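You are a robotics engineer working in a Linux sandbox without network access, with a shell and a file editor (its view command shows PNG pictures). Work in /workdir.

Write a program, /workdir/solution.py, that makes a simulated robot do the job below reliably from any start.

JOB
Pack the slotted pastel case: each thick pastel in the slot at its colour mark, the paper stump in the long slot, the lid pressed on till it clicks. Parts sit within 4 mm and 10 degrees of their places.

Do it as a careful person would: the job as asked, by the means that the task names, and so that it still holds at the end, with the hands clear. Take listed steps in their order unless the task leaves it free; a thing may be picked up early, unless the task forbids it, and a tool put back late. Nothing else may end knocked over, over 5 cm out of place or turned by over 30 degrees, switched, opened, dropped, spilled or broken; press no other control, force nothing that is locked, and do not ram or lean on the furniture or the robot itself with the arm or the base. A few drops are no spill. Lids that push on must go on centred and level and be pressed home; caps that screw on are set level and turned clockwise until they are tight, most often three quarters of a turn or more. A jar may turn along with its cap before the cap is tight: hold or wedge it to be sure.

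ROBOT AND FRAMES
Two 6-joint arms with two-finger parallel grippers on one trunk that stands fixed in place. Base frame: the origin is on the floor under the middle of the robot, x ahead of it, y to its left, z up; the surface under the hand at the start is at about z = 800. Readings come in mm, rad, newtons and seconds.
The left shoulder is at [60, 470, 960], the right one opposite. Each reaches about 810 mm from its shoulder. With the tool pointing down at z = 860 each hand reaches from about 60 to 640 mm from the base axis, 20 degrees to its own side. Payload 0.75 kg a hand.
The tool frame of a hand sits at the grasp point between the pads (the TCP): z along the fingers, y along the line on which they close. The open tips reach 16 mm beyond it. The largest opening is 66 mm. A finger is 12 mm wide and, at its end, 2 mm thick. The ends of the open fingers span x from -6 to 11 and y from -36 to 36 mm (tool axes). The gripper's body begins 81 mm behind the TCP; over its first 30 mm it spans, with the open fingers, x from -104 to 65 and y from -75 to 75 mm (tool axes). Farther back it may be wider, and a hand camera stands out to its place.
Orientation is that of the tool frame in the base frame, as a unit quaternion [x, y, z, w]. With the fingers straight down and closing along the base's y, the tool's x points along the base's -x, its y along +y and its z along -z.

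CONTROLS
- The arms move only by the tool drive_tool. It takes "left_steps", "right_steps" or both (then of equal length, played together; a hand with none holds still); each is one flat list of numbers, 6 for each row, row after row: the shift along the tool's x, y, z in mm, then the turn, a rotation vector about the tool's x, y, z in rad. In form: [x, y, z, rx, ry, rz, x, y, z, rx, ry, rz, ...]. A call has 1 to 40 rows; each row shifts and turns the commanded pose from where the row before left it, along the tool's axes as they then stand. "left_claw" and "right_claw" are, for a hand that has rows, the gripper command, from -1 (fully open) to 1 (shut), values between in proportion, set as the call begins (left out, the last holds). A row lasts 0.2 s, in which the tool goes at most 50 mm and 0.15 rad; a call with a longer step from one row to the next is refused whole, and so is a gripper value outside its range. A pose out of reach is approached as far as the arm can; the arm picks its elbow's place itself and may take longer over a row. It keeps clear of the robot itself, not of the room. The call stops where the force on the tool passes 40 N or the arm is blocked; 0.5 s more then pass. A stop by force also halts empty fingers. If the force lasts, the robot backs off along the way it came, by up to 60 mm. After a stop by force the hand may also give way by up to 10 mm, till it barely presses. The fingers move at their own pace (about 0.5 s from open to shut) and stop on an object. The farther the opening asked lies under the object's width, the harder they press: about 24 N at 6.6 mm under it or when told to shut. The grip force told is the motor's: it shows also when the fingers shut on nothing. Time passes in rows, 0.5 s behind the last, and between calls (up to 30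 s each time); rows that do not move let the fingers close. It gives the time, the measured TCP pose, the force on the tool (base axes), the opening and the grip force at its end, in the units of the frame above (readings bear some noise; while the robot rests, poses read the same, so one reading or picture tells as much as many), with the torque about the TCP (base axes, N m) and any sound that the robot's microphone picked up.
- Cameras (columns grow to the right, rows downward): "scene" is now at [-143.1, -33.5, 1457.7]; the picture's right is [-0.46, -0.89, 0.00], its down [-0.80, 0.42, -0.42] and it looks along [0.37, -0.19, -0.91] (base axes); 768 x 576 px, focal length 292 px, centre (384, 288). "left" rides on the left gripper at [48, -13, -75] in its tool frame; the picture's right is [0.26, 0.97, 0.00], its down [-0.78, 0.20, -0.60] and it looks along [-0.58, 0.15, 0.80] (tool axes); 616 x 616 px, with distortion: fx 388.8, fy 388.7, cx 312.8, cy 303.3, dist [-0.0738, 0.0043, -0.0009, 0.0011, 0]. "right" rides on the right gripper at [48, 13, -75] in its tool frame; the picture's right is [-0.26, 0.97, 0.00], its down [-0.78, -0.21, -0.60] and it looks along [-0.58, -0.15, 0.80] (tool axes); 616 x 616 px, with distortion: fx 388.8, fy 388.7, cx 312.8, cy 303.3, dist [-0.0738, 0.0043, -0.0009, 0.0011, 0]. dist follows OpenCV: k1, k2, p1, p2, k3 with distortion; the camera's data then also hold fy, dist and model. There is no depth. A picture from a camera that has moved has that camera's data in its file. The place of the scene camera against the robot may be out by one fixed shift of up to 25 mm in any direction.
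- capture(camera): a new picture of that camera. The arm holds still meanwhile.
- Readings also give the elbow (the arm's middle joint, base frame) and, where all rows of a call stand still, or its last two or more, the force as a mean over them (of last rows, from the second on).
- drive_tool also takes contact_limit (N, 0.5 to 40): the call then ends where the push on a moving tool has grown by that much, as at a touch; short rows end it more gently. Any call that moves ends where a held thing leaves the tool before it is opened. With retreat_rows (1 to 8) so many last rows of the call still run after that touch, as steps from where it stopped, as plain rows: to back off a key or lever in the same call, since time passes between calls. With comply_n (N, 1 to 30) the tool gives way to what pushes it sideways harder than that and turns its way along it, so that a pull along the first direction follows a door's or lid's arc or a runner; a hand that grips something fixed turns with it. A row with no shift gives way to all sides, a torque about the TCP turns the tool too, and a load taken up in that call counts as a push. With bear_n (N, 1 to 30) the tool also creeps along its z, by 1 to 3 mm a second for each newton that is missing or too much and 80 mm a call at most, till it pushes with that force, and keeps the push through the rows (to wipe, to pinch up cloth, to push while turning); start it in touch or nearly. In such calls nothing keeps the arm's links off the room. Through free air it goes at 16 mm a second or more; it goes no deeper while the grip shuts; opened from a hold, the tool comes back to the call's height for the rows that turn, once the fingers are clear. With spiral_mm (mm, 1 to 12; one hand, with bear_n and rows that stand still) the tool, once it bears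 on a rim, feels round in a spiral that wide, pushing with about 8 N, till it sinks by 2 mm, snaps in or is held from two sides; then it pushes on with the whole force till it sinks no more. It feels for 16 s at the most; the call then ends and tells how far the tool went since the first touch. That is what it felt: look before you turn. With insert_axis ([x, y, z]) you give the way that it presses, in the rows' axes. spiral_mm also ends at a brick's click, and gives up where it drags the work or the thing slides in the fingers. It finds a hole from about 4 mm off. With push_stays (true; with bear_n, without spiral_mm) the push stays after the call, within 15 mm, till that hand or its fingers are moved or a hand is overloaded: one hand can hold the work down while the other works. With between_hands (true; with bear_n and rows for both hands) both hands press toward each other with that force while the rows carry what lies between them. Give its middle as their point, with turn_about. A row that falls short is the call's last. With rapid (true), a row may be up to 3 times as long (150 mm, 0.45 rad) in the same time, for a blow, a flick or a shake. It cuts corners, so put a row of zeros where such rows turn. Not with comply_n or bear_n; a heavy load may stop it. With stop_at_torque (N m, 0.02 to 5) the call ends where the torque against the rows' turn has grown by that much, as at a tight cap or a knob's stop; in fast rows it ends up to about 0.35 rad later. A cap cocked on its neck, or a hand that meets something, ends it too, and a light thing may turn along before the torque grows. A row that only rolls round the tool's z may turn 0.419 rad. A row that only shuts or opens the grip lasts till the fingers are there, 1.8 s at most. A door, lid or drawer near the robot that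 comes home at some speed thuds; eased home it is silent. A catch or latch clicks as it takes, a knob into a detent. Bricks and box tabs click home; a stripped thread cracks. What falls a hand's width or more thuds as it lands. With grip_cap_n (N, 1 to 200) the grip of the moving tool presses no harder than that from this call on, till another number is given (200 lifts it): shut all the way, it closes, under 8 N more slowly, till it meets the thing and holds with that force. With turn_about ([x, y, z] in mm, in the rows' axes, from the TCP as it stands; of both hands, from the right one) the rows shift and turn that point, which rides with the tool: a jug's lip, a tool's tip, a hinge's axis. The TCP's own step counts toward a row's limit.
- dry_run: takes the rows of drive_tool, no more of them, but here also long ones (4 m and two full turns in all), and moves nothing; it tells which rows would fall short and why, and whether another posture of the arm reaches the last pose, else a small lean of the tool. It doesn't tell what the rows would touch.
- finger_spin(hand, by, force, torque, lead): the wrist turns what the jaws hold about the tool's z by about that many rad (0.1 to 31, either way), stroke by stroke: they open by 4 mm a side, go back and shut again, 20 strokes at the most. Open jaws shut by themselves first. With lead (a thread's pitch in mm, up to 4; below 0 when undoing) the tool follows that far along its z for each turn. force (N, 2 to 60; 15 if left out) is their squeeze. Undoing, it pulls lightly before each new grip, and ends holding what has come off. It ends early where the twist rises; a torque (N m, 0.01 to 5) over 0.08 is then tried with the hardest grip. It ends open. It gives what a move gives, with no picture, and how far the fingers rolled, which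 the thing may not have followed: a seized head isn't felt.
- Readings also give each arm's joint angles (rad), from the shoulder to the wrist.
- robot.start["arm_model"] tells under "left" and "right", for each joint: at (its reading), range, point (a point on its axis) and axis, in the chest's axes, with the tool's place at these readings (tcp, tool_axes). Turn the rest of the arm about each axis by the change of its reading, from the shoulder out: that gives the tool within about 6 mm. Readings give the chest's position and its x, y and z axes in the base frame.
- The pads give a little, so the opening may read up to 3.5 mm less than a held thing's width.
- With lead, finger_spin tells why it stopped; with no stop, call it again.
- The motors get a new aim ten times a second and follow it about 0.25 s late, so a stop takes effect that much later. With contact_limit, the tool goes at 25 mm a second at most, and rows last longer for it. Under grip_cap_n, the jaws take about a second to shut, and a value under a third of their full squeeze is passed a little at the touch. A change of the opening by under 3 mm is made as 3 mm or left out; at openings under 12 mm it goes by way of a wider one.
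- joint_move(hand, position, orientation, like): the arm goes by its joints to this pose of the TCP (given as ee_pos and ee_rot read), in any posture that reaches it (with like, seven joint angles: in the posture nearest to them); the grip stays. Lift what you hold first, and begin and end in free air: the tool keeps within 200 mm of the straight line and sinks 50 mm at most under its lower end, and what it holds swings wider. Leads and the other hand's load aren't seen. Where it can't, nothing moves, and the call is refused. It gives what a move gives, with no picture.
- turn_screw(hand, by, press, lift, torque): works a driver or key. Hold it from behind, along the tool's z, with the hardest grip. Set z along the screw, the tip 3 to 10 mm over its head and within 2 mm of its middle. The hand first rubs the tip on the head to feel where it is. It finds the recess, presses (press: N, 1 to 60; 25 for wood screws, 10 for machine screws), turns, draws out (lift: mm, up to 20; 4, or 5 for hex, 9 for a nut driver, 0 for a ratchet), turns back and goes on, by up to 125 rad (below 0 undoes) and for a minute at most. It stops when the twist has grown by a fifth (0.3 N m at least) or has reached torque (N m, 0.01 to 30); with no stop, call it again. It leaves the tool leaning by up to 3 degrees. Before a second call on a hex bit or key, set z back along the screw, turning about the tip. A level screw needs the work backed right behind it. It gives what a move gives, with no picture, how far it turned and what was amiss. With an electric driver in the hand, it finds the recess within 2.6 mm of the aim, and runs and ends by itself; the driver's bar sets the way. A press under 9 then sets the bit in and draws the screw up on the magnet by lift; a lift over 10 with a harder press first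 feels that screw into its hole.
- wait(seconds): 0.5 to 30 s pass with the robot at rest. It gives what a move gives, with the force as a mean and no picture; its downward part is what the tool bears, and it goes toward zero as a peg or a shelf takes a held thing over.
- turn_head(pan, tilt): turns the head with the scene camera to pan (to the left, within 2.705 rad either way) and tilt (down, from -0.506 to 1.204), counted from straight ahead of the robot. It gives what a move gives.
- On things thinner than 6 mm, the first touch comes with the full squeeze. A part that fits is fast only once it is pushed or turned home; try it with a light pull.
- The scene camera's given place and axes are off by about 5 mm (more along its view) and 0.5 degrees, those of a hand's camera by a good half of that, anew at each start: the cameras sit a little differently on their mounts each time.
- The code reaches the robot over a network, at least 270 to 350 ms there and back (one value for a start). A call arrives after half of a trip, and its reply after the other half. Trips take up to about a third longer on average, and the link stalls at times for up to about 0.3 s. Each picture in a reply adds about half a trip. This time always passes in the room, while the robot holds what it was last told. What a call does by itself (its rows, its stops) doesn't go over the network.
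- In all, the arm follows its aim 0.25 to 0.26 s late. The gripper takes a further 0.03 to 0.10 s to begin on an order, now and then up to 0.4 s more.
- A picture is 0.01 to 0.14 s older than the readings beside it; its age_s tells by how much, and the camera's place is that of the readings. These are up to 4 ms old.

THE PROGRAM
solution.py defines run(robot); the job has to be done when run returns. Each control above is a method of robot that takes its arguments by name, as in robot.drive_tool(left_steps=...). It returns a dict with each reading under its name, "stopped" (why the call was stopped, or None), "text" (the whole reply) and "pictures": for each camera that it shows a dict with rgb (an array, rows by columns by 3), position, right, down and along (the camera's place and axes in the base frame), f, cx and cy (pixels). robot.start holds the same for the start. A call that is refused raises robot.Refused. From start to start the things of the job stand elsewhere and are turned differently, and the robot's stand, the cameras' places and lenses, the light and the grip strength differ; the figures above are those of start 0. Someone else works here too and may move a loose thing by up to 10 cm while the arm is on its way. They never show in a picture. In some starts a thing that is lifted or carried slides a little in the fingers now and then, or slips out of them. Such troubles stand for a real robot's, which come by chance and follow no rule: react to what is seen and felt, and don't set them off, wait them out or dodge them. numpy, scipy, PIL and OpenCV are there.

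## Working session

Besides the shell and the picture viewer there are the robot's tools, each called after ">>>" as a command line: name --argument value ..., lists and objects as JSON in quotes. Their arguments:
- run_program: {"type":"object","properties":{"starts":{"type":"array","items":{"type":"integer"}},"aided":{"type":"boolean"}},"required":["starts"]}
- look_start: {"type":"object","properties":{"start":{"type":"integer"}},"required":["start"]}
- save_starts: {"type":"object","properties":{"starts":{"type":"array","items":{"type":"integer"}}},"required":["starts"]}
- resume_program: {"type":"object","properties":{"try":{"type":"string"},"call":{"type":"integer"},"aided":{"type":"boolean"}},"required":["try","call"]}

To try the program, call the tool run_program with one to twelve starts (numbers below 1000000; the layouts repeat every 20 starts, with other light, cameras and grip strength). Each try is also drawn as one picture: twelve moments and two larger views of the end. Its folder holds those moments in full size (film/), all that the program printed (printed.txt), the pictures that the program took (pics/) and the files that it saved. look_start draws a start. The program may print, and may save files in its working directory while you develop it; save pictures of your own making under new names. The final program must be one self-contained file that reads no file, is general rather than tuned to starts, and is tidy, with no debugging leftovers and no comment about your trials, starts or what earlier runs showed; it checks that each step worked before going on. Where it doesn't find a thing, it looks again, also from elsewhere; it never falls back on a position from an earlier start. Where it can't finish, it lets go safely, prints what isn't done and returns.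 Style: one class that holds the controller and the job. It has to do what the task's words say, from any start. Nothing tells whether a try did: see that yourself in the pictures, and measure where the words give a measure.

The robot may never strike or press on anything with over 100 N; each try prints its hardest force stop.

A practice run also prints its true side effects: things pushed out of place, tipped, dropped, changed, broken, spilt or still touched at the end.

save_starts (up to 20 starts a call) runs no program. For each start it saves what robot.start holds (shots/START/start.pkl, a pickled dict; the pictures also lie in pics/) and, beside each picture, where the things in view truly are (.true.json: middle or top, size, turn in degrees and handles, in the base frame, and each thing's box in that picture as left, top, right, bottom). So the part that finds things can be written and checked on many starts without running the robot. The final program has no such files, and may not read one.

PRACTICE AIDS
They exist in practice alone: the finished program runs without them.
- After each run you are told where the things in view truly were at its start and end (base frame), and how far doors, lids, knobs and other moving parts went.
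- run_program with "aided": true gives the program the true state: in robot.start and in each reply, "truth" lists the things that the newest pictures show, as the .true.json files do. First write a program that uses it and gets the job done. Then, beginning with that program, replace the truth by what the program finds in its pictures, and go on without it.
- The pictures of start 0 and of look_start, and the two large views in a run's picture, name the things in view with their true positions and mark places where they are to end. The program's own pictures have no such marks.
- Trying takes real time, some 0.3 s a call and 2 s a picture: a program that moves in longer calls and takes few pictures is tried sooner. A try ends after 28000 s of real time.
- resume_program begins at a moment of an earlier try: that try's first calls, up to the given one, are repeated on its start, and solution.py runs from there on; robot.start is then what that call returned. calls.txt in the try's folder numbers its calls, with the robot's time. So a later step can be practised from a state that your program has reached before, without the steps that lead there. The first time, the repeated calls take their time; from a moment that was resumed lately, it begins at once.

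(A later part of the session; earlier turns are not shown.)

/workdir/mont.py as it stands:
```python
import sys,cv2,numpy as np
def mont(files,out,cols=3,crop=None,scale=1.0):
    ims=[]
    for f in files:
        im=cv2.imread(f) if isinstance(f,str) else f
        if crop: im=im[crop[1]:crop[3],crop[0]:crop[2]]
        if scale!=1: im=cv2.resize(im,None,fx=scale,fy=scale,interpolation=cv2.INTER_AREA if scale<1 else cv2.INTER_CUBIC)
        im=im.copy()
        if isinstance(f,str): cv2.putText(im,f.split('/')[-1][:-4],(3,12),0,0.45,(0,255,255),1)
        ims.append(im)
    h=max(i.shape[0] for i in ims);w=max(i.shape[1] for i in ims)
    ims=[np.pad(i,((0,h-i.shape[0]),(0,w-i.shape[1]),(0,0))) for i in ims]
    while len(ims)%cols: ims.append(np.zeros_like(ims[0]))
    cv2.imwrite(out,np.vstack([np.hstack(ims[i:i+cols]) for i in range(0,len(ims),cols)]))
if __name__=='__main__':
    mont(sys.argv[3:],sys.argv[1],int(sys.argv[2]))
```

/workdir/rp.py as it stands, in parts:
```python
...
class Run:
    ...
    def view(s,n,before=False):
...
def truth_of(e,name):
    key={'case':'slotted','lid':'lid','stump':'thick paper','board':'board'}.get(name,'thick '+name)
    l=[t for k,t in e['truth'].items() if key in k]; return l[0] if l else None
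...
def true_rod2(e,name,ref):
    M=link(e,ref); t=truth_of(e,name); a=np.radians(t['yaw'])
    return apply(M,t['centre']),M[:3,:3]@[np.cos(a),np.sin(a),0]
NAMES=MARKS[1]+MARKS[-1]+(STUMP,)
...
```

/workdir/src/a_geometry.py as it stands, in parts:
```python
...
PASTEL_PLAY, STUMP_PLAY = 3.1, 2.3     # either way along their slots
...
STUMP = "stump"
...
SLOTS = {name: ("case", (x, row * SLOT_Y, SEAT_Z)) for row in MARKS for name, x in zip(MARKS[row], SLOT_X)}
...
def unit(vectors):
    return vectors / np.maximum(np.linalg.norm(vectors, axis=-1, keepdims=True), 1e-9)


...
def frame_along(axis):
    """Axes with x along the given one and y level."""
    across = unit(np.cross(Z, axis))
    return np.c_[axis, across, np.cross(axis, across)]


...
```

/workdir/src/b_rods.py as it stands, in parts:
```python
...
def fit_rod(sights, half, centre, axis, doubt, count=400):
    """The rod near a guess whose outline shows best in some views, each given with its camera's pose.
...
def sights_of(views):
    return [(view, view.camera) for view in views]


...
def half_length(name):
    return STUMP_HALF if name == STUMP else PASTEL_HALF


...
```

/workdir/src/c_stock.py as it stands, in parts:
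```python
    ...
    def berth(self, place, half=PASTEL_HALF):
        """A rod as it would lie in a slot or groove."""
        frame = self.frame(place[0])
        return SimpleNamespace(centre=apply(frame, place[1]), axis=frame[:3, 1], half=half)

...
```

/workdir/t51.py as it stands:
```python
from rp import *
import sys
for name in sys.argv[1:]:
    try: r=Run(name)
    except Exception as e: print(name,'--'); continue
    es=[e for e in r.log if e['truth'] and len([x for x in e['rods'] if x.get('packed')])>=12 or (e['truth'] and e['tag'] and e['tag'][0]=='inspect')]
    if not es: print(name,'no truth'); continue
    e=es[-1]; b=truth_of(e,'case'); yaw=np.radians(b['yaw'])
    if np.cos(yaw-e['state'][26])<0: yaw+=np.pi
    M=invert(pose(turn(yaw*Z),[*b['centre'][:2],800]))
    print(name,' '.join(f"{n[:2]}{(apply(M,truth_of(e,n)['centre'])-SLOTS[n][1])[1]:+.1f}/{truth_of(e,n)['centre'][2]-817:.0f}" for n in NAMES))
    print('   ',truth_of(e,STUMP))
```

```bash
cd /workdir; OMP_NUM_THREADS=1 timeout 300 python3 t51.py 020_start250 020_start253 020_start257 020_start262 020_start264 020_start268 2>&1 | cut -c1-250; for s in 250 253; do echo == $s; grep -v "transfer.*lift\|heard\| lid \[" runs/020_start$s/events.txt | cut -c1-190; done
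```

```text
020_start250 wh-0.8/0 gr-0.8/0 te-1.2/0 bl+1.3/0 pu+1.0/0 bl-0.1/0 cr+0.7/0 ye+0.7/0 pi-0.6/0 or+0.4/0 re+0.3/0 br-0.5/1 st-1.7/0
    {'name': 'thick paper stump', 'centre': [419.0, -246.0, 817.0], 'size': [128.0, 16.0, 16.0], 'yaw': -7.0, 'tilt': 135, 'foot_top_z': [805.0, 828.0]}
020_start253 wh-1.6/0 gr+0.2/0 te-0.8/0 bl+1.0/0 pu+1.8/0 bl-0.1/0 cr+1.3/0 ye-0.8/0 pi+1.0/0 or+1.8/0 re+0.8/0 br+1.7/1 st+0.6/0
    {'name': 'thick paper stump', 'centre': [433.0, -312.0, 817.0], 'size': [128.0, 16.0, 16.0], 'yaw': -3.0, 'tilt': 135, 'foot_top_z': [805.0, 828.0]}
020_start257 wh-2.0/0 gr+0.2/0 te-0.6/0 bl+0.4/0 pu+0.1/0 bl+0.4/1 cr+0.5/0 ye+0.6/0 pi-0.6/0 or+0.7/0 re+0.3/0 br+0.7/1 st+1.0/0
    {'name': 'thick paper stump', 'centre': [358.0, -261.0, 817.0], 'size': [128.0, 16.0, 16.0], 'yaw': -7.0, 'tilt': 135, 'foot_top_z': [805.0, 828.0]}
020_start262 wh+0.6/0 gr+0.9/0 te+0.8/0 bl+1.1/0 pu+0.1/0 bl+2.3/0 cr+3.6/0 ye-0.2/0 pi-0.0/0 or-0.0/0 re+2.0/1 br-0.8/1 st+0.4/0
    {'name': 'thick paper stump', 'centre': [344.0, -270.0, 817.0], 'size': [128.0, 16.0, 16.0], 'yaw': 2.0, 'tilt': 135, 'foot_top_z': [805.0, 828.0]}
020_start264 wh-0.7/1 gr-0.4/0 te+0.1/0 bl-0.7/0 pu-0.0/0 bl+0.0/0 cr-0.7/0 ye-0.0/0 pi+0.1/0 or+0.7/0 re-0.6/1 br+1.5/1 st-1.0/0
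    {'name': 'thick paper stump', 'centre': [448.0, -267.0, 817.0], 'size': [128.0, 16.0, 16.0], 'yaw': -7.0, 'tilt': 135, 'foot_top_z': [805.0, 828.0]}
020_start268 wh+0.7/0 gr-1.4/0 te-1.7/0 bl+0.0/0 pu-0.1/0 bl+0.5/0 cr+0.7/0 ye-2.5/0 pi+1.2/0 or-2.0/0 re-0.4/1 br-0.5/1 st+0.2/0
    {'name': 'thick paper stump', 'centre': [331.0, -191.0, 817.0], 'size': [128.0, 16.0, 16.0], 'yaw': 2.0, 'tilt': 105, 'foot_top_z': [807.0, 827.0]}
== 250
[33 t150] examine black [423.9  60.  808.4] 0.34 -> 0.36 4.3 [41. 40. 49. 49.] [-66.  -2. -22. -43.]
[33 t150] stock 13 [] 0
[45 t248] slot doubt white [(1.1, 0.52), (-1.1, 0.61)] True
[87 t630] INJECT black 9.0
[93 t650] slid right [ 6.1  0.4 -0.7] -1 3
[96 t660] slid right [-1.9  0.2  0.4] 2 3
[100 t693] slot doubt black [(5.8, 0.3), (-0.3, 0.29)] True
[106 t742] INJECT cream 9.0
[112 t775] slot doubt cream [(0.4, 0.53), (5.2, 0.56)] False
[112 t775] recover 30.2 65.6
[123 t818] slot doubt black [(9.6, 0.32), (-0.2, 0.3)] True
[126 t829] slot doubt cream [(5.0, 0.53), (5.0, 0.56)] False
[126 t829] offsets whi-0.5 gre-0.5 tea-0.2 blu+1.5 pur+1.0 bla-2.2 cre+99.0
[133 t858] stock 13 [] 6
[149 t1032] moved board [-0.4 -4.1 -0. ] 25 25
[159 t1113] fingers left 21 26.2
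[167 t1181] aim red 5
[176 t1264] moved board [ 1.4 -3.2 -0.3] 75 75
[190 t1404] INJECT stump 9.0
[196 t1432] slot doubt stump [(5.9, 0.51), (6.1, 0.65)] False
[196 t1432] recover 29.8 66.0
[207 t1477] slot doubt stump [(7.2, 0.68), (6.9, 0.65)] False
[207 t1477] offsets whi-0.8 gre-0.5 tea-0.5 blu+1.2 pur+1.0 bla-2.5 cre+0.8 yel+0.2 pin-0.8 ora+0.2 red+0.5 bro+1.8 stu+99.0
[207 t1477] stock 13 [] 12
[226 t1571] slot doubt black [(9.5, 0.33), (9.2, 0.3)] False
[226 t1571] offsets whi-0.8 gre-0.2 tea-0.2 blu+1.2 pur+1.2 cre+0.5 yel+0.5 pin-0.5 ora+0.2 red+0.5 bro+1.8 stu-1.8 bla+99.0
[226 t1571] recover 29.8 66.0
[237 t1618] slot doubt black [(9.9, 0.33), (-0.3, 0.3)] True
[237 t1618] offsets whi-0.8 gre-0.2 tea+0.0 blu+1.2 pur+1.2 bla-2.2 cre+0.8 yel+0.8 pin-0.5 ora+0.5 red+0.5 bro+2.0 stu-1.5
[237 t1618] stock 13 [] 13
[237 t1618] slide black -2.25
[238 t1646] slide brown 2.0
[250 t1708] slot doubt black [(11.4, 0.34), (10.7, 0.29)] False
[250 t1708] offsets whi-0.8 gre-0.5 tea-0.2 blu+1.2 pur+1.0 cre+0.5 yel+0.2 pin-0.8 ora+0.0 red+0.2 bro-0.2 stu-1.8 bla+99.0
[250 t1708] recover 29.8 66.0
[261 t1756] slot doubt black [(11.8, 0.33), (10.8, 0.29)] False
[261 t1756] offsets whi-0.8 gre-0.5 tea-0.2 blu+1.2 pur+1.0 cre+0.5 yel+0.5 pin-0.8 ora+0.2 red+0.5 bro+0.0 stu-1.5 bla+99.0
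[261 t1756] stock 13 [('black', 0.29, 1.2)] 12
[262 t1767] aim black 5
[267 t1799] slid right [3.5 0.3 0.5] 2 3
[270 t1809] slid right [2.5 0.1 0.6] 2 3
[282 t1855] slot doubt black [(4.4, 0.33), (-0.3, 0.29)] True
[282 t1855] offsets whi-0.8 gre-0.5 tea-0.2 blu+1.2 pur+1.2 bla+2.0 cre+0.8 yel+0.5 pin-0.5 ora+0.2 red+0.5 bro+0.0 stu-1.8
[282 t1855] slide black 2.0
[291 t1911] offsets whi-0.8 gre-0.5 tea-0.2 blu+1.2 pur+1.0 bla-0.5 cre+0.5 yel+0.5 pin-0.8 ora+0.2 red+0.2 bro-0.2 stu-1.8
[300 t1975] press 0.0 [ 0.1 -0.4  9.2] [ 0.8  0.9 -0.5] [-4.5, -4.5, 20.7]
== 253
[33 t147] examine black [489.  -13.3 802.9] 0.32 -> 0.36 5.2 [36. 39. 45. 41.] [-127.    5.    0. -105.]
[33 t147] stock 13 [('black', 0.4, 0.5)] 0
[78 t514] INJECT black -9.0
[84 t543] slot doubt black [(4.9, 0.33), (3.2, 0.35)] False
[84 t543] recover 29.9 65.6
[95 t583] slot doubt black [(3.3, 0.35), (3.4, 0.36)] False
[95 t583] offsets whi-1.0 gre-1.8 tea-1.0 blu+0.0 pur+2.0 bla+99.0
[102 t611] stock 13 [('black', 0.37, 0.6)] 5
[107 t674] slid right [0.2 0.  0.5] 1 3
[113 t705] slot doubt black [(0.3, 0.35), (-0.5, 0.36)] True
[116 t725] INJECT cream -9.0
[122 t759] slot doubt cream [(6.5, 0.52), (7.2, 0.64)] False
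[122 t759] recover 66.0 65.6
[133 t800] slot doubt cream [(7.3, 0.61), (7.1, 0.64)] False
[133 t800] offsets whi-1.0 gre-2.0 tea-1.2 blu+0.0 pur+2.0 bla-0.8 cre+99.0
[140 t829] stock 13 [('stump', 0.54, 2.9)] 6
[146 t892] slid right [-2.9 -0.3  0.9] 1 3
[158 t1005] moved case [ 0.1  2.3 -0.1] 155 155
[194 t1335] aim stump 6
[198 t1359] slid left [-1.9 -0.  -0.4] -1 3
[201 t1389] INJECT stump -9.0
[207 t1414] slot doubt stump [(4.5, 0.57), (6.9, 0.43)] False
[207 t1414] recover 29.6 66.0
[218 t1458] slot doubt stump [(6.4, 0.68), (-1.2, 0.47)] True
[218 t1458] offsets whi-0.8 gre-2.0 tea-1.0 blu+0.0 pur+2.0 bla-0.8 cre+0.5 yel-0.5 pin+1.2 ora+0.8 red+0.2 bro+1.2 stu-5.0
[218 t1458] stock 13 [] 13
[218 t1458] slide grey -2.0
[219 t1482] slide purple 2.0
[220 t1506] slide stump -5.0
[232 t1566] slot doubt stump [(3.5, 0.68), (1.6, 0.56)] False
[232 t1566] offsets whi-0.8 gre+0.5 tea-0.8 blu+0.0 pur+1.2 bla-0.8 cre+0.5 yel-0.5 pin+1.2 ora+1.0 red+0.2 bro+1.2 stu+99.0
[232 t1566] recover 29.6 66.0
[243 t1612] slot doubt stump [(2.2, 0.66), (1.1, 0.56)] True
[243 t1612] offsets whi-1.0 gre+0.5 tea-0.8 blu+0.0 pur+1.0 bla-0.5 cre+1.0 yel-0.2 pin+1.5 ora+1.0 red+0.2 bro+1.2 stu-5.0
[243 t1612] stock 13 [] 13
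[243 t1612] slide stump -5.0
[252 t1656] offsets whi-1.0 gre+0.5 tea-0.8 blu+0.0 pur+1.0 bla-0.8 cre+0.5 yel-0.5 pin+1.0 ora+0.8 red+0.0 bro+1.2 stu-2.0
[252 t1656] slide stump -2.0
[261 t1704] offsets whi-1.0 gre+0.5 tea-1.0 blu+0.0 pur+1.0 bla-0.8 cre+0.2 yel-0.8 pin+1.0 ora+0.8 red+0.0 bro+1.0 stu-0.2
[270 t1772] press 0.0 [-0.   1.1  8.8] [ 1.5  0.7 -2.4] [-4.8, -2.0, 19.6]
```

```bash
cd /workdir && for s in 257 262 264 268; do echo == $s; grep "INJECT\|slid \|slot doubt\|examine\|recover\|fingers\|aim" runs/020_start$s/events.txt | cut -c1-130; done
```

```text
== 257
[33 t147] examine black [419.   30.1 806.7] 0.32 -> 0.32 2.9 [37. 24. 44. 47.] [-134.  -12.  -37. -113.]
[81 t576] INJECT black 9.0
[87 t608] slot doubt black [(2.1, 0.34), (-0.0, 0.28)] True
[90 t631] INJECT cream 9.0
[96 t668] slot doubt cream [(5.1, 0.41), (4.6, 0.56)] False
[96 t668] recover 66.1 65.5
[107 t710] slot doubt black [(6.1, 0.32), (5.7, 0.29)] False
[110 t721] slot doubt cream [(4.2, 0.59), (4.4, 0.59)] False
[159 t1087] slot doubt orange [(0.7, 0.45), (-0.2, 0.47)] True
[183 t1295] INJECT stump 9.0
[189 t1319] slot doubt stump [(5.0, 0.54), (6.2, 0.65)] False
[189 t1319] recover 29.7 65.8
[200 t1363] slot doubt stump [(5.4, 0.7), (5.1, 0.65)] False
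[217 t1441] slot doubt orange [(0.7, 0.53), (-0.9, 0.48)] True
== 262
[33 t148] examine black [350.8   9.6 805.8] 0.35 -> 0.35 4.0 [34. 42. 47. 32.] [-103.   20.   17.  -61.]
[78 t528] INJECT black -9.0
[84 t564] slot doubt black [(0.6, 0.34), (4.5, 0.34)] False
[84 t564] recover 30.4 65.3
[95 t605] slot doubt black [(6.7, 0.35), (4.6, 0.35)] False
[104 t670] aim black 5
[105 t672] aim black 4
[108 t693] slid right [-3.1  0.4  0.8] 9 3
[114 t739] INJECT cream -9.0
[120 t780] slot doubt cream [(5.6, 0.48), (6.2, 0.66)] False
[120 t780] recover 65.9 65.9
[131 t823] slot doubt cream [(6.2, 0.6), (5.8, 0.67)] False
[141 t886] examine stump [330.3 296.7 813.2] 0.52 -> 0.56 8.9 [38. 70. 44. 63.] [10.  2. -3. 28.]
[168 t1101] slot doubt pink [(0.4, 0.46), (-0.4, 0.59)] True
[170 t1110] aim orange 3
[189 t1264] slot doubt red [(0.5, 0.4), (-1.1, 0.45)] True
[204 t1380] INJECT stump -9.0
[210 t1407] slot doubt stump [(3.2, 0.56), (3.6, 0.56)] False
[210 t1407] recover 29.8 65.6
[221 t1451] slot doubt stump [(6.6, 0.67), (3.7, 0.54)] False
== 264
[33 t144] examine black [483.1 -13.7 804.8] 0.34 -> 0.35 4.4 [34. 47. 32. 41.] [-149.   10.  -16. -105.]
[36 t154] examine blue [365.9  -2.9 805. ] 0.39 -> 0.57 10.0 [57. 57. 58. 58.] [-105.  -80. -148.  -82.]
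[38 t174] fingers left 21 26.2
[52 t282] slot doubt white [(2.5, 0.55), (-0.8, 0.65)] True
[86 t604] fingers left 0 45.1 lr lift 3.4 5.2 pitch 10 0
[93 t683] INJECT black 9.0
[101 t721] slot doubt black [(3.9, 0.33), (3.4, 0.33)] False
[101 t721] recover 30.5 66.0
[112 t758] slot doubt white [(1.3, 0.67), (-0.6, 0.64)] True
[115 t771] slot doubt black [(3.6, 0.35), (3.7, 0.31)] False
[131 t876] slot doubt black [(0.5, 0.35), (-0.3, 0.35)] True
[133 t893] fingers left 21 26.1
[137 t939] INJECT cream 9.0
[151 t1073] fingers left 21 26.2
[170 t1215] slot doubt orange [(1.5, 0.46), (0.9, 0.49)] True
[191 t1375] slot doubt brown [(0.8, 0.42), (-1.6, 0.4)] True
[197 t1430] INJECT stump 9.0
[203 t1458] slot doubt stump [(6.2, 0.5), (7.1, 0.64)] False
[203 t1458] recover 29.8 66.0
[214 t1497] slot doubt black [(0.9, 0.36), (-0.2, 0.35)] True
[217 t1507] slot doubt cream [(5.5, 0.57), (5.4, 0.53)] False
[220 t1519] slot doubt orange [(1.1, 0.49), (1.3, 0.48)] True
[223 t1531] slot doubt stump [(7.0, 0.68), (8.1, 0.64)] False
[224 t1537] aim cream 3
[246 t1646] slot doubt black [(1.1, 0.36), (-0.3, 0.35)] True
== 268
[33 t146] examine black [394.1 114.7 810. ] 0.36 -> 0.36 4.3 [39. 37. 50. 50.] [-67.  -2. -25. -29.]
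[54 t283] slot doubt teal [(0.5, 0.49), (-1.9, 0.53)] True
[56 t297] fingers left 21 26.3
[78 t487] INJECT black -9.0
[82 t499] slid right [ 1.1 -0.2  0.8] 1 3
[86 t524] slot doubt black [(2.3, 0.33), (7.7, 0.32)] False
[86 t524] recover 29.6 65.9
[97 t565] slot doubt black [(4.8, 0.34), (7.8, 0.31)] False
[110 t658] slid right [-1.1  0.1  0.9] 0 3
[113 t667] slid right [-0.6  0.3 -0.1] 0 3
[117 t690] slot doubt black [(0.9, 0.35), (-0.5, 0.32)] True
[120 t711] INJECT cream -9.0
[126 t743] slot doubt cream [(7.7, 0.42), (8.3, 0.58)] False
[126 t743] recover 65.9 65.9
[137 t784] slot doubt cream [(8.3, 0.57), (8.4, 0.61)] False
[153 t901] slot doubt cream [(0.6, 0.42), (-2.2, 0.6)] True
[195 t1248] INJECT stump -9.0
[201 t1271] slot doubt stump [(4.9, 0.56), (4.1, 0.55)] False
[201 t1271] recover 29.6 65.9
[212 t1316] slot doubt stump [(7.3, 0.64), (4.1, 0.55)] False
[217 t1343] slid right [ 2.3 -0.7  0.5] 0 3
```

```bash
cd /workdir && grep "offsets\|slide" runs/020_start262/events.txt | cut -c1-170; cat > t124.py <<'EOF'
"""groups of views that a slot check used, with the truth"""
from rp import *
G=[]
for d in sorted(glob.glob('runs/01[4-9]_*')+glob.glob('runs/020_*')):
    if not os.path.exists(d+'/log.pkl'): continue
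    r=Run(d,False); p=r.p; L=r.log; first=None; i=0
    def truth(e,nm):
        p.state=e['state']; b=p.berth(SLOTS[nm])
        if truth_of(e,nm) is None: return None
        return (true_rod2(e,nm,'case')[0]-b.centre)@frame_along(b.axis)
    while i<len(L):
        t=L[i]['tag'] and L[i]['tag'][0]
        if t=='seat':
            first=[L[i]['n']]; nm=L[i]['tag'][1]; close=[e['n'] for e in L[i+1:i+4] if e['tag']==('check_slot',)]
            G.append(dict(run=d,kind='seat',name=nm,first=first,close=close if len(close)==3 else [],true=truth(L[i],nm))); i+=1+len(close)
        elif t=='inspect' and all(e['tag']==('inspect',) for e in L[i:i+7]) and len(L[i:i+7])==7:
            first=[e['n'] for e in L[i:i+7]]; last=L[i+6]; i+=7; close={}
            while i+2<len(L) and L[i]['tag']==('check_slot',):
                e=L[i+1]; p.state=e['state']; v=e['camera']; ray=v[:3,:3]@unit(np.array([0,-.35,1])); aim=v[:3,3]+160*ray
                close[min(NAMES,key=lambda n:np.linalg.norm(p.berth(SLOTS[n]).centre-aim))]=[x['n'] for x in L[i:i+3]]; i+=3
            for nm in NAMES: G.append(dict(run=d,kind='rows',name=nm,first=first,close=close.get(nm,[]),true=truth(last,nm)))
        else: i+=1
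G=[g for g in G if g['true'] is not None]
pickle.dump(G,open('slots.pkl','wb'))
near=[g for g in G if np.linalg.norm(g['true'][:2])<25]
print(len(G),len(near),sum(bool(g['close']) for g in near),sum(abs(g['true'][0])>4 for g in near))
for g in near:
    if abs(g['true'][0])>3.4 or g['true'][2]>1.5: print(g['run'][5:],g['kind'],g['first'][0],g['name'],bool(g['close']),g['true'],end=' | ')
EOF
OMP_NUM_THREADS=1 timeout 500 python3 t124.py | fold -w 240
```

```text
[95 t605] offsets whi-2.0 gre-2.2 tea+0.5 blu+0.2 pur-0.8 bla+99.0
[131 t823] offsets whi-2.0 gre-2.5 tea+0.2 blu+0.2 pur-0.8 bla+1.5 cre+99.0
[221 t1451] offsets whi-2.0 gre-2.5 tea+0.5 blu+0.2 pur-0.5 bla+1.5 cre+1.5 yel-1.0 pin-1.5 ora-1.0 red+1.0 bro-0.8 stu+99.0
[235 t1508] offsets whi-1.8 gre-2.2 tea+0.5 blu+0.5 pur-0.5 bla+1.5 cre+1.8 yel-1.0 pin-1.5 ora-1.0 red+1.0 bro-0.8 stu+0.0
[235 t1508] slide grey -2.25
[244 t1562] offsets whi-2.0 gre-0.5 tea+0.5 blu+0.5 pur-0.5 bla+1.5 cre+1.5 yel-1.0 pin-1.5 ora-1.0 red+1.0 bro-0.8 stu+0.0
[244 t1562] slide white -2.0
[253 t1620] offsets whi+0.0 gre-0.5 tea+0.5 blu+0.5 pur-0.5 bla+1.5 cre+1.5 yel-1.0 pin-1.5 ora-1.0 red+1.0 bro-0.8 stu-0.2
1829 1698 156 50
014_start141 seat 42 white True [-3.4  0.8  0. ] | 014_start149 seat 270 grey True [-3.6 -2.   0. ] | 014_start168 seat 61 blue False [-4.  -1.3  0. ] | 014_start172 seat 105 yellow False [-3.6 -1.2  0. ] | 015_start170 seat 59 grey False [
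-3.5 -0.   0. ] | 016_start192 seat 108 yellow False [-3.6 -1.2  0. ] | 016_start192 rows 154 yellow False [-3.6 -1.2  0. ] | 016_start194 rows 168 pink False [ 3.6 -2.5  0. ] | 017_start196 seat 108 black True [-3.6 -1.   0. ] | 017_start1
96 seat 144 orange True [-3.4 -0.7  0. ] | 017_start196 rows 179 black False [-3.6 -1.   0. ] | 017_start196 rows 179 orange False [-3.4 -0.7  0. ] | 017_start196 rows 191 black False [-3.5  0.   0. ] | 017_start204 seat 102 cream False [3.
4 1.4 0. ] | 017_start204 rows 158 cream False [3.4 1.4 0. ] | 017_start206 seat 87 black False [3.8 1.2 0. ] | 017_start206 rows 152 black False [3.8 1.2 0. ] | 017_start207 seat 57 teal False [-3.7 -0.2  0. ] | 017_start207 seat 137 brown
 True [ 3.4 -0.8  1. ] | 017_start207 rows 142 teal False [-3.7 -0.2  0. ] | 017_start207 rows 142 brown True [ 3.4 -0.8  1. ] | 017_start207 rows 174 teal False [-3.7 -0.2  0. ] | 017_start207 rows 174 brown False [ 3.4 -0.8  1. ] | 017_st
art215 seat 110 pink False [ 3.6 -0.1  0. ] | 017_start215 rows 142 pink False [ 3.6 -0.1  0. ] | 017_start217 seat 51 grey False [ 3.4 -0.3  0. ] | 017_start217 rows 149 grey False [ 3.4 -0.3  0. ] | 019_start223 seat 102 cream True [4.2 1
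.3 0. ] | 019_start223 rows 165 cream False [4.2 1.3 0. ] | 019_start223 rows 181 cream False [ 4.3 -0.7  0. ] | 019_start230 seat 81 purple False [3.5 2.  0. ] | 019_start230 rows 160 purple False [3.5 2.  0. ] | 019_start230 rows 171 blue
 False [-4.   2.4  0. ] | 019_start236 seat 75 blue True [-3.5  1.6  0. ] | 019_start236 rows 170 blue False [-3.5  1.6  0. ] | 019_start236 rows 181 blue False [-3.5  1.6  0. ] | 019_start236 rows 195 blue False [-3.5  1.6  0. ] | 019_star
t236 rows 204 blue False [-3.5  1.6  0. ] | 019_start236 rows 213 blue False [-3.4  2.6  0. ] | 019_start236 rows 227 blue False [-3.4  2.6  0. ] | 020_start250 seat 97 black True [13.2 -0.1  7. ] | 020_start250 seat 109 cream True [ 9.1 -4
.   5. ] | 020_start250 rows 114 black True [13.2 -0.1  7. ] | 020_start250 rows 114 cream True [ 9.1 -4.   5. ] | 020_start250 seat 193 stump True [10.2  0.4  2. ] | 020_start250 rows 198 black False [13.2 -0.1  7. ] | 020_start250 rows 19
8 stump True [10.2  0.4  2. ] | 020_start250 rows 217 black True [13.2 -0.1  7. ] | 020_start250 rows 228 black True [13.2 -0.1  7. ] | 020_start250 rows 241 black True [15.   1.2  8. ] | 020_start250 rows 252 black True [15.   1.2  8. ] | 
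020_start250 seat 271 black False [7.1 0.2 6. ] | 020_start250 rows 273 black True [7.1 0.2 6. ] | 020_start253 seat 81 black True [-5.3  1.7  4. ] | 020_start253 rows 86 black True [-5.3  1.7  4. ] | 020_start253 seat 119 cream True [-9.7 
 0.5  6. ] | 020_start253 rows 124 cream True [-9.7  0.5  6. ] | 020_start253 seat 204 stump True [-8.4  1.4  2. ] | 020_start253 rows 209 stump True [-8.4  1.4  2. ] | 020_start253 rows 223 stump True [-4.4  1.6  2. ] | 020_start253 rows 2
34 stump True [-4.4  1.6  2. ] | 020_start257 seat 84 black True [9.5 0.2 6. ] | 020_start257 seat 93 cream True [7.3 2.5 4. ] | 020_start257 rows 98 black True [9.5 0.2 6. ] | 020_start257 rows 98 cream True [7.3 2.5 4. ] | 020_start257 se
at 186 stump True [9.1 0.2 2. ] | 020_start257 rows 191 stump True [9.1 0.2 2. ] | 020_start262 seat 81 black True [-7.8 -0.8  4. ] | 020_start262 rows 86 black True [-7.8 -0.8  4. ] | 020_start262 seat 117 cream True [-7.4 -0.4  6. ] | 020
_start262 rows 122 cream True [-7.4 -0.4  6. ] | 020_start262 seat 147 cream False [3.6 0.1 0. ] | 020_start262 seat 207 stump True [-8.6  0.3  2. ] | 020_start262 rows 212 cream False [3.6 0.1 0. ] | 020_start262 rows 212 stump True [-8.6 
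 0.3  2. ] | 020_start262 rows 229 cream False [3.6 0.1 0. ] | 020_start262 rows 238 cream False [3.6 0.1 0. ] | 020_start262 rows 247 cream False [3.6 0.1 0. ] | 020_start264 seat 49 white True [-3.6 -2.8  1. ] | 020_start264 seat 98 black
 True [7.1 0.2 6. ] | 020_start264 rows 103 white True [-3.6 -2.8  1. ] | 020_start264 rows 103 black True [7.1 0.2 6. ] | 020_start264 seat 140 cream False [ 8.7 -1.   4. ] | 020_start264 seat 167 orange True [-3.4  0.7  0. ] | 020_start26
4 seat 200 stump True [11.1  1.6  2. ] | 020_start264 rows 205 white False [-3.6 -2.8  1. ] | 020_start264 rows 205 cream True [ 8.7 -1.   4. ] | 020_start264 rows 205 orange True [-3.4  0.7  0. ] | 020_start264 rows 205 stump True [11.1  1
.6  2. ] | 020_start264 rows 237 white False [-3.6 -2.8  1. ] | 020_start264 rows 237 orange False [-3.4  0.7  0. ] | 020_start268 seat 83 black True [-9.5 -1.1  5. ] | 020_start268 rows 88 black True [-9.5 -1.1  5. ] | 020_start268 seat 11
4 black True [ 3.5 -0.6  0. ] | 020_start268 seat 123 cream True [-11.3  -0.1   6. ] | 020_start268 rows 128 cream True [-11.3  -0.1   6. ] | 020_start268 seat 198 stump True [-8.8  0.2  2. ] | 020_start268 rows 203 stump True [-8.8  0.2  2
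. ] | 
```

```bash
cd /workdir && cat > t125.py <<'EOF'
from rp import *
from multiprocessing import Pool
cv2.setNumThreads(1)
G=[g for g in pickle.load(open('slots.pkl','rb')) if np.linalg.norm(g['true'][:2])<25 and (g['close'] or g['true'][2]>1.5)]
runs={}
def load(g):
    r=runs.get(g['run']) or Run(g['run'],False); runs.clear(); runs[g['run']]=r; p=r.p
    vs=[r.view(n) for n in g['first']+g['close']]; ref=r.e[(g['first']+g['close'])[-1]]['state']; p.state=ref.copy(); p.rods=[]
    return p,vs[:len(g['first'])],vs[len(g['first']):]
def cands(p,views,name,alongs=(0,-6,6,-11,11)):
    b=p.berth(SLOTS[name],half_length(name)); out=[]
    for along in alongs:
        rise,doubt=np.clip(along,-7,7)*(0.4 if name==STUMP else 0.8),0.5+min(abs(along),6)/6
        c,a=b.centre+along*b.axis+abs(rise)*Z,unit(b.axis+rise/b.half*Z)
        r=fit_rod(sights_of(views),b.half,c,a,(2,1.5,doubt,1/b.half,doubt/b.half),300)
        out.append(dict(off=(r.centre-b.centre)@frame_along(b.axis),tilt=np.degrees(np.arcsin(r.axis[2])),like=r.likeness,marks=r.marks,centre=r.centre,axis=r.axis))
    return out
def job(g):
    p,a,b=load(g); return dict(g,a=cands(p,a,g['name']),b=cands(p,b,g['name']) if b else None,j=cands(p,a+b,g['name']) if b else None)
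if __name__=='__main__':
    with Pool(2) as P: R=P.map(job,G,4)
    pickle.dump(R,open('slots2.pkl','wb')); print(len(R))
EOF
(OMP_NUM_THREADS=1 nohup python3 -u t125.py > b4.txt 2>&1 &); for i in $(seq 56); do sleep 10; [ -s b4.txt ] && grep -q '^[0-9]\|Error' b4.txt && break; done; cat b4.txt
```

```text
159
```

```bash
cd /workdir; cat > t126.py <<'EOF'
from rp import *
R=pickle.load(open('slots2.pkl','rb'))
def over(c,name):
    play=STUMP_PLAY if name==STUMP else PASTEL_PLAY
    return max(abs(c['off'][0])-play,abs(c['off'][1])-PASTEL_PLAY)
def best(cs,k=5): return max(cs[:k],key=lambda c:c['like']+.005*(c is cs[0]))
def fmt(cs,name):
    if not cs: return '-'
    ins=[c for c in cs if over(c,name)<1.5]; outs=[c for c in cs if over(c,name)>=1.5]
    f=lambda l: '%.2f(%+.0f z%.0f t%+.0f)'%((c:=max(l,key=lambda c:c['like']))['like'],c['off'][0],c['off'][2],c['tilt']) if l else 'none'.ljust(15)
    return f(ins)+' '+f(outs)
for tag,get in (('first',lambda g:best(g['a'],3)),('close3',lambda g:best(g['b'],3)),('close5',lambda g:best(g['b'])),('joint3',lambda g:best(g['j'],3)),('joint5',lambda g:best(g['j']))):
    L=[g for g in R if g['b']]; ride=np.array([g['true'][2]>1.5 for g in L]); say=np.array([over(get(g),g['name'])>=1.5 for g in L])
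    print(tag,'missed',(ride&~say).sum(),'of',ride.sum(),'false',(say&~ride).sum(),'of',(~ride).sum())
for g in R:
    ride=g['true'][2]>1.5
    if not g['b'] or any((over(best(g[k]),g['name'])>=1.5)!=ride for k in 'bj'):
        print(g['run'][5:8],g['run'][-3:],g['kind'],g['first'][0],g['name'][:5],g['true'].round(),'|',fmt(g['a'],g['name']),'|',fmt(g['b'],g['name']),'|',fmt(g['j'],g['name']))
EOF
python3 t126.py
```

```text
first missed 2 of 42 false 33 of 114
close3 missed 7 of 42 false 3 of 114
close5 missed 6 of 42 false 3 of 114
joint3 missed 3 of 42 false 3 of 114
joint5 missed 2 of 42 false 4 of 114
014 156 seat 59 teal [-0. -1.  0.] | 0.46(-1 z-0 t+0) 0.61(-10 z6 t-18) | 0.47(+2 z0 t-1) 0.42(-6 z3 t-17) | 0.49(-1 z4 t-12) 0.49(-7 z5 t-19)
014 170 seat 147 brown [ 2. -1.  1.] | 0.43(+5 z6 t+11) 0.43(+5 z6 t+13) | 0.41(+2 z0 t+2) 0.41(+5 z5 t+10) | 0.44(+2 z0 t+3) 0.44(+5 z5 t+10)
016 183 seat 176 brown [ 3. -0.  1.] | 0.43(+4 z5 t+9) 0.41(+5 z5 t+12) | 0.39(+2 z0 t+2) 0.40(+5 z4 t+10) | 0.40(+2 z0 t+2) 0.42(+5 z4 t+9)
016 183 rows 181 brown [ 3. -0.  1.] | 0.48(+3 z2 t+12) none            | 0.39(+2 z1 t+2) 0.40(+5 z4 t+9) | 0.45(+3 z2 t+14) none           
017 207 seat 137 brown [ 3. -1.  1.] | 0.43(+5 z6 t+11) 0.42(+5 z6 t+12) | 0.39(+2 z0 t+2) 0.41(+5 z4 t+10) | 0.41(+2 z1 t+2) 0.42(+5 z5 t+9)
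020 250 seat 97 black [13. -0.  7.] | 0.31(-3 z5 t-12) 0.33(+12 z5 t+20) | 0.31(-3 z2 t-17) 0.29(+12 z6 t+13) | 0.32(-3 z2 t-18) 0.32(+12 z6 t+3)
020 250 rows 198 black [13. -0.  7.] | 0.28(-2 z4 t-17) 0.33(+13 z8 t+16) | - | -
020 250 rows 228 black [13. -0.  7.] | 0.29(+2 z0 t+1) 0.35(+13 z9 t+16) | 0.32(-3 z2 t-17) 0.31(+12 z6 t+4) | 0.30(-3 z1 t-16) 0.32(+13 z8 t+15)
020 250 seat 271 black [7. 0. 6.] | 0.31(-2 z-0 t-0) 0.34(-11 z6 t-22) | - | -
020 250 rows 273 black [7. 0. 6.] | 0.30(+2 z-0 t+1) 0.37(+7 z6 t+14) | 0.31(-3 z2 t-9) 0.29(+8 z5 t+13) | 0.31(-3 z2 t-9) 0.34(+7 z6 t+14)
020 253 rows 209 stump [-8.  1.  2.] | 0.53(-0 z2 t-1) 0.68(-10 z3 t-3) | 0.47(-1 z1 t-2) 0.44(-9 z2 t-2) | 0.51(-0 z2 t-1) 0.69(-10 z3 t-3)
020 253 rows 234 stump [-4.  2.  2.] | 0.55(-1 z2 t+0) 0.66(-4 z0 t-0) | 0.56(-3 z0 t-0) 0.43(-6 z2 t-3) | 0.67(-4 z0 t-1) 0.67(-6 z2 t-3)
020 257 seat 84 black [9. 0. 6.] | 0.31(+1 z-0 t-0) 0.38(-5 z4 t-18) | 0.30(-3 z2 t-15) 0.29(+9 z7 t+12) | 0.33(-3 z1 t-15) 0.30(+9 z6 t+14)
020 264 seat 140 cream [ 9. -1.  4.] | 0.50(-4 z6 t-18) 0.49(+8 z5 t+18) | - | -
```

```bash
cd /workdir && ls && wc -l src/*.py && cat src/c_stock.py
```

```text
aims.pkl
along.npy
b2.txt
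b3.txt
b4.txt
b_v16.txt
ba.py
base_probe.py
bench_sol_v16.fit_held_rod.pkl
build.sh
e1.py
e2.py
ed.py
ends.pkl
final.py
final.sh
final_v16.py
fit2.py
fit3.py
fitcase.py
g.py
gen.py
held.pkl
hv.py
k1.pkl
k2.pkl
kd.pkl
kfit.py
kfit2.py
kin.py
m1.pkl
m2.pkl
mm.py
mont.py
o1.txt
o2.txt
pale1.pkl
pale2.pkl
pics
q.py
rp.py
runs
shots
slots.pkl
slots2.pkl
sol_v16.py
solution.py
src
src_v14
src_v15
src_v16
start0
t1.py
t10.py
t100.py
t101.py
t102.py
t103.py
t104.py
t105.py
t106.py
t107.py
t108.py
t109.py
t11.py
t110.py
t111.py
t112.py
t113.py
t114.py
t115.py
t116.py
t117.py
t118.py
t119.py
t12.py
t120.py
t121.py
t122.py
t123.py
t124.py
t125.py
t126.py
t13.py
t14.py
t15.py
t16.py
t17.py
t18.py
t19.py
t2.py
t20.py
t21.py
t22.py
t23.py
t24.py
t25.py
t26.py
t27.py
t28.py
t29.py
t3.py
t30.py
t31.py
t32.py
t33.py
t4.py
t40.py
t41.py
t42.py
t43.py
t44.py
t45.py
t46.py
t47.py
t48.py
t5.py
t50.py
t51.py
t52.py
t53.py
t54.py
t55.py
t56.py
t57.py
t58.py
t59.py
t6.py
t60.py
t61.py
t62.py
t63.py
t64.py
t65.py
t66.py
t67.py
t68.py
t69.py
t7.py
t70.py
t71.py
t72.py
t73.py
t74.py
t75.py
t76.py
t77.py
t78.py
t79.py
t8.py
t80.py
t81.py
t82.py
t83.py
t84.py
t85.py
t86.py
t87.py
t88.py
t89.py
t9.py
t90.py
t91.py
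t92.py
t93.py
t94.py
t95.py
t96.py
t97.py
t98.py
t99.py
t_plan.py
t_sum.py
t_sum2.py
v223.pkl
v230.pkl
z_exp_old.py
zoom.py
   504 src/a_geometry.py
   298 src/b_rods.py
   391 src/c_control.py
   185 src/c_stock.py
   351 src/d_rods.py
   221 src/e_job.py
    80 src/y_dev.py
    38 src/z_aided.py
    44 src/z_exp.py
     4 src/z_final.py
    21 src/z_fric.py
    32 src/z_lid.py
     1 src/z_none.py
    16 src/z_ride.py
     5 src/z_run.py
    20 src/z_test.py
  2211 total

    # ------------------------------------------------------------ finding the rods

    def over(self, name, points, half, middle=0.0, margin=0.0):
        """Which points lie over a rectangle on a thing."""
        local = apply(invert(self.frame(name)), points)
        return (abs(local[..., 0] - middle) < half[0] + margin) & (abs(local[..., 1]) < half[1] + margin)

    def lay(self, rod, centre, axis):
        """Note where a rod lies and on what, so that it follows when that is found to have moved.

        The height of one that lies in a groove or wholly on the table is known better than it is seen.
        """
        ends = centre + np.outer((-1, 0, 1), rod.half * axis)
        under = {name: self.over(name, ends, BOARD_HALF if name == "board" else CASE_HALF) for name in EDGES}
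        in_groove = under["board"][1] and abs(axis @ self.frame("board")[:3, 1]) > 0.985
        if in_groove or not np.any(list(under.values())):
            centre, axis = np.r_[centre[:2], self.table + (GROOVE_Z if in_groove else RADIUS)], unit(axis * [1, 1, 0])
        rod.centre, rod.axis, rod.support = centre, axis, next((name for name in under if under[name][1]), None)
        if rod.support:
            local = invert(self.frame(rod.support))
            rod.local_centre, rod.local_axis = apply(local, centre), local[:3, :3] @ axis

    def berth(self, place, half=PASTEL_HALF):
        """A rod as it would lie in a slot or groove."""
        frame = self.frame(place[0])
        return SimpleNamespace(centre=apply(frame, place[1]), axis=frame[:3, 1], half=half)

    def vacant(self, place, rod):
        berth = self.berth(place, rod.half)
        return all(rod_distance(berth, other) > 2 * RADIUS + 2 for other in self.rods if other is not rod)

    def tone(self, views, rod):
        """A rod's colour against the board or the foam near it, which share its light; None if no rod shows."""
        points = np.vstack([apply(self.frame("board"), BOARD_SAMPLES), apply(self.frame("case"), FOAM_SAMPLES)])
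        known = np.repeat([(0, 0, 0), FOAM_TONE], [len(BOARD_SAMPLES), len(FOAM_SAMPLES)], 0)
        order, found, weights = np.argsort(np.linalg.norm(points - rod.centre, axis=1)), [], []
        for view in views:
            pixels, face = project(view.picture, apply(invert(view.camera), points))[None], rod_tone(view, rod)
            nearest = order[sample(view.clear, pixels)[0, order] > 0.99][:120]
            if face and len(nearest) > 20:
                ground = sample(view.tones, pixels)[0, nearest]
                light = ground - known[nearest]
                lightness, hues = light[:, 0].mean(), np.average(light[:, 1:], 0, unburnt(ground))
                found.append(face[0] - np.r_[lightness, hues, lightness])
                weights.append(face[1])
        tone = np.average(found, 0, weights) if found else None
        return None if found and self.over("case", rod.centre, CASE_HALF) and like_foam(tone) else tone

    def gaze(self, hand, target, distance, yaw=0.0, roll=0.0):
        self.travel(hand, self.viewpoint(hand, target, distance, -0.1, yaw, roll, ahead=-0.35), opening=FULL_OPENING)
        return self.look(hand, "board", "case")

    def spots_near(self, middle, step, with_case):
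        """Where the middle of a rod may be that lies near a point."""
        spots = np.array(list(product(range(-165, 166, step), range(-215, 216, step), [0]))) + middle * [1, 1, 0]
        on_case = self.over("case", spots, CASE_HALF, margin=3)
        levels = [GROOVE_Z * self.over("board", spots, BOARD_HALF), (FOAM_Z + 6) * on_case,
                  (LID_Z + RADIUS) * self.over("lid", spots, CASE_HALF)]
        return (spots + np.outer(self.table + np.maximum(np.max(levels, 0), RADIUS), Z))[with_case | ~on_case]

    def fit_lying(self, views, half, centre, axis, count=400):
        """The rod that lies near a guess; on the case it may be at any height and slant."""
        height = (2.0 if self.over("case", centre, CASE_HALF) else 0.75) * min(len(views), 2)
        return fit_rod(sights_of(views), half, centre, axis, (3, 2, height, 2.4 / half, 0.7 * height / half), count)

    def judge(self, views, rod):
        """Note the colour of something seen, and what its place says against its being one of the rods."""
        x, _, z = apply(invert(self.frame("case")), rod.centre)
        over_slot = abs((x + 18) % 36 - 18) < 4.5
        sunk = self.over("case", rod.centre, CASE_INNER) and z < (SEAT_Z if over_slot else FOAM_Z + RADIUS) - 4
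        rod.tone = None if sunk else self.tone(views, rod)
        rod.stray = max(rod.centre[0] - max(self.frame(name)[0, 3] for name in ("board", "case")) - 125, 0)
        rod.misses = sum(np.linalg.norm(rod.centre - spot) < 10 for spot in self.misses)

    def pick_out(self, views, middle, with_case, names):
        """Everything in some views that looks like one of the named rods."""
        seen = []
        for half, step, count in ((PASTEL_HALF, 3, 50), (STUMP_HALF, 4, 8)):
            if half in map(half_length, names):
                guesses = scan_rods(sights_of(views), half, self.spots_near(middle, step, with_case), count)
                seen += [self.fit_lying(views, half, *guess, 150) for guess in guesses]
        for view in views:
            hide_rods(view, [rod for rod in seen if rod.likeness > SURE])
        for rod in seen:
            self.judge(views, rod)
        return seen

    def survey(self, hand, middle, yaw):
        """Views of the table round a point."""
        self.park(OTHER[hand])
        stations = ((-75, -100), (25, -100), (110, -100), (110, 80), (25, 80), (-75, 80))
        return [self.gaze(hand, middle + [x, y * SIDE[hand], 10], 250, yaw) for x, y in stations]

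    def close_views(self, hand, point):
        self.park(OTHER[hand])
        return [self.gaze(hand, point, 160, yaw, roll) for yaw, roll in ((-0.3, 0.4), (0.0, 0.0), (0.3, -0.4))]

    def examine(self, rod):
        """Take a closer look at something that may be a rod."""
        views = self.close_views("left" if rod.centre[1] > -40 else "right", rod.centre)
        vars(rod).update(vars(self.fit_lying(views, rod.half, rod.centre, rod.axis)), examined=True)
        self.judge(views, rod)

    def fit_at_slot(self, views, name):
        """The named rod at its slot, and how far it stands beyond the play that this leaves it; None if it is not there.

        One that has not dropped in rides with an end on the wall or the label.
        """
        berth, fits = self.berth(SLOTS[name], half_length(name)), []
        for along in (0, -6, 6):
            rise, doubt = along * (0.4 if name == STUMP else 0.8), 0.5 + abs(along) / 6
            centre, axis = berth.centre + along * berth.axis + abs(rise) * Z, unit(berth.axis + rise / berth.half * Z)
            fits.append(fit_rod(sights_of(views), berth.half, centre, axis,
                                (2, 1.5, doubt, 1 / berth.half, doubt / berth.half), 300))
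        rod, frame = max(fits, key=lambda fit: fit.likeness + 0.005 * (fit is fits[0])), frame_along(berth.axis)
        self.judge(views, rod)
        (along, across, _), slant = (rod.centre - berth.centre) @ frame, rod.half * rod.axis @ frame[:, 1]
        rod.overhang = max(abs(along) - (STUMP_PLAY if name == STUMP else PASTEL_PLAY), abs(across) - PASTEL_PLAY,
                           abs(slant) - PASTEL_PLAY)
        rod.name, rod.packed, rod.examined = name, rod.overhang < 1.5, True
        return rod if merit(rod, name) > -2 else None

    def check_slot(self, hand, views, name, expected):
        """The named rod, if it lies in or on its slot; in doubt, or against expectation, by some closer looks."""
        rod = self.fit_at_slot(views, name)
        if expected if rod is None else not expected or rod.overhang > 0.3:
            rod = self.fit_at_slot(self.close_views(hand, self.berth(SLOTS[name]).centre), name)
        return rod

    def note_packed(self, name):
        rod = self.berth(SLOTS[name], half_length(name))
        rod.name, rod.packed = name, True
        self.lay(rod, rod.centre, rod.axis)
        self.rods = [other for other in self.rods if other.name != name] + [rod]
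        return rod

    def packed(self):
        return [rod.name for rod in self.rods if rod.packed]

    def row_views(self, yaw):
        """Views from above the near row of slots, then the far one."""
        case = facing_left(self.frame("case"))
        stations = [(x, SLOT_Y - 10) for x in (-105, -35, 35, 105)] + [(x, -SLOT_Y - 15) for x in (90, 0, -90)]
        return [self.gaze("right", apply(case, (x, y, SEAT_Z)), 175, yaw) for x, y in stations]

    def inspect(self, yaw=0.0):
        """Keep as known only the rods that are seen at the slots; those on top or in each other's are not packed."""
        self.confirm("right", "case")
        views = self.row_views(yaw)
        seen = [rod for name in NAMES if (rod := self.check_slot("right", views, name, name in self.packed()))]
        names, self.rods = [rod.name for rod in seen if rod.packed], []
        for name in names:
            rod = self.note_packed(name)
            rod.tone, rod.offset = self.tone(views, rod), slot_offset(views, rod)
        for rod, name in zip(sort_pale(self.rods, loyalty=0.025), names):
            rod.packed = rod.name == name
        for rod in seen:
            if not rod.packed and convincing(rod):
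                self.lay(rod, rod.centre, rod.axis)
                self.rods.append(rod)

    def take_stock(self, yaw):
        """Find all the rods anew: those in the case, then the rest, searching ever more widely."""
        if self.rods:
            self.inspect(yaw)
        settled, seen, names = self.rods, [], [name for name in NAMES if all(rod.name != name for rod in self.rods)]
        areas = (("left", "board", 0), ("right", "case", 0), ("left", "board", 150), ("right", "lid", 0))
        for hand, name, aside in areas:
            if not names:
                return
            self.confirm(hand, name)
            middle = self.frame(name)[:3, 3] + aside * Y
            seen += self.pick_out(self.survey(hand, middle, yaw), middle, name == "case", names)
            for _ in range(8):
                chosen = name_rods(seen, names, settled)
                doubtful = [rod for rod in chosen if not rod.examined and not convincing(rod)]
                if not doubtful:
                    break
                self.examine(doubtful[0])
            self.rods = settled + chosen
            for rod in chosen:
                self.lay(rod, rod.centre, rod.axis)
            if len(chosen) == len(names) and all(map(convincing, chosen)):
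                return
```

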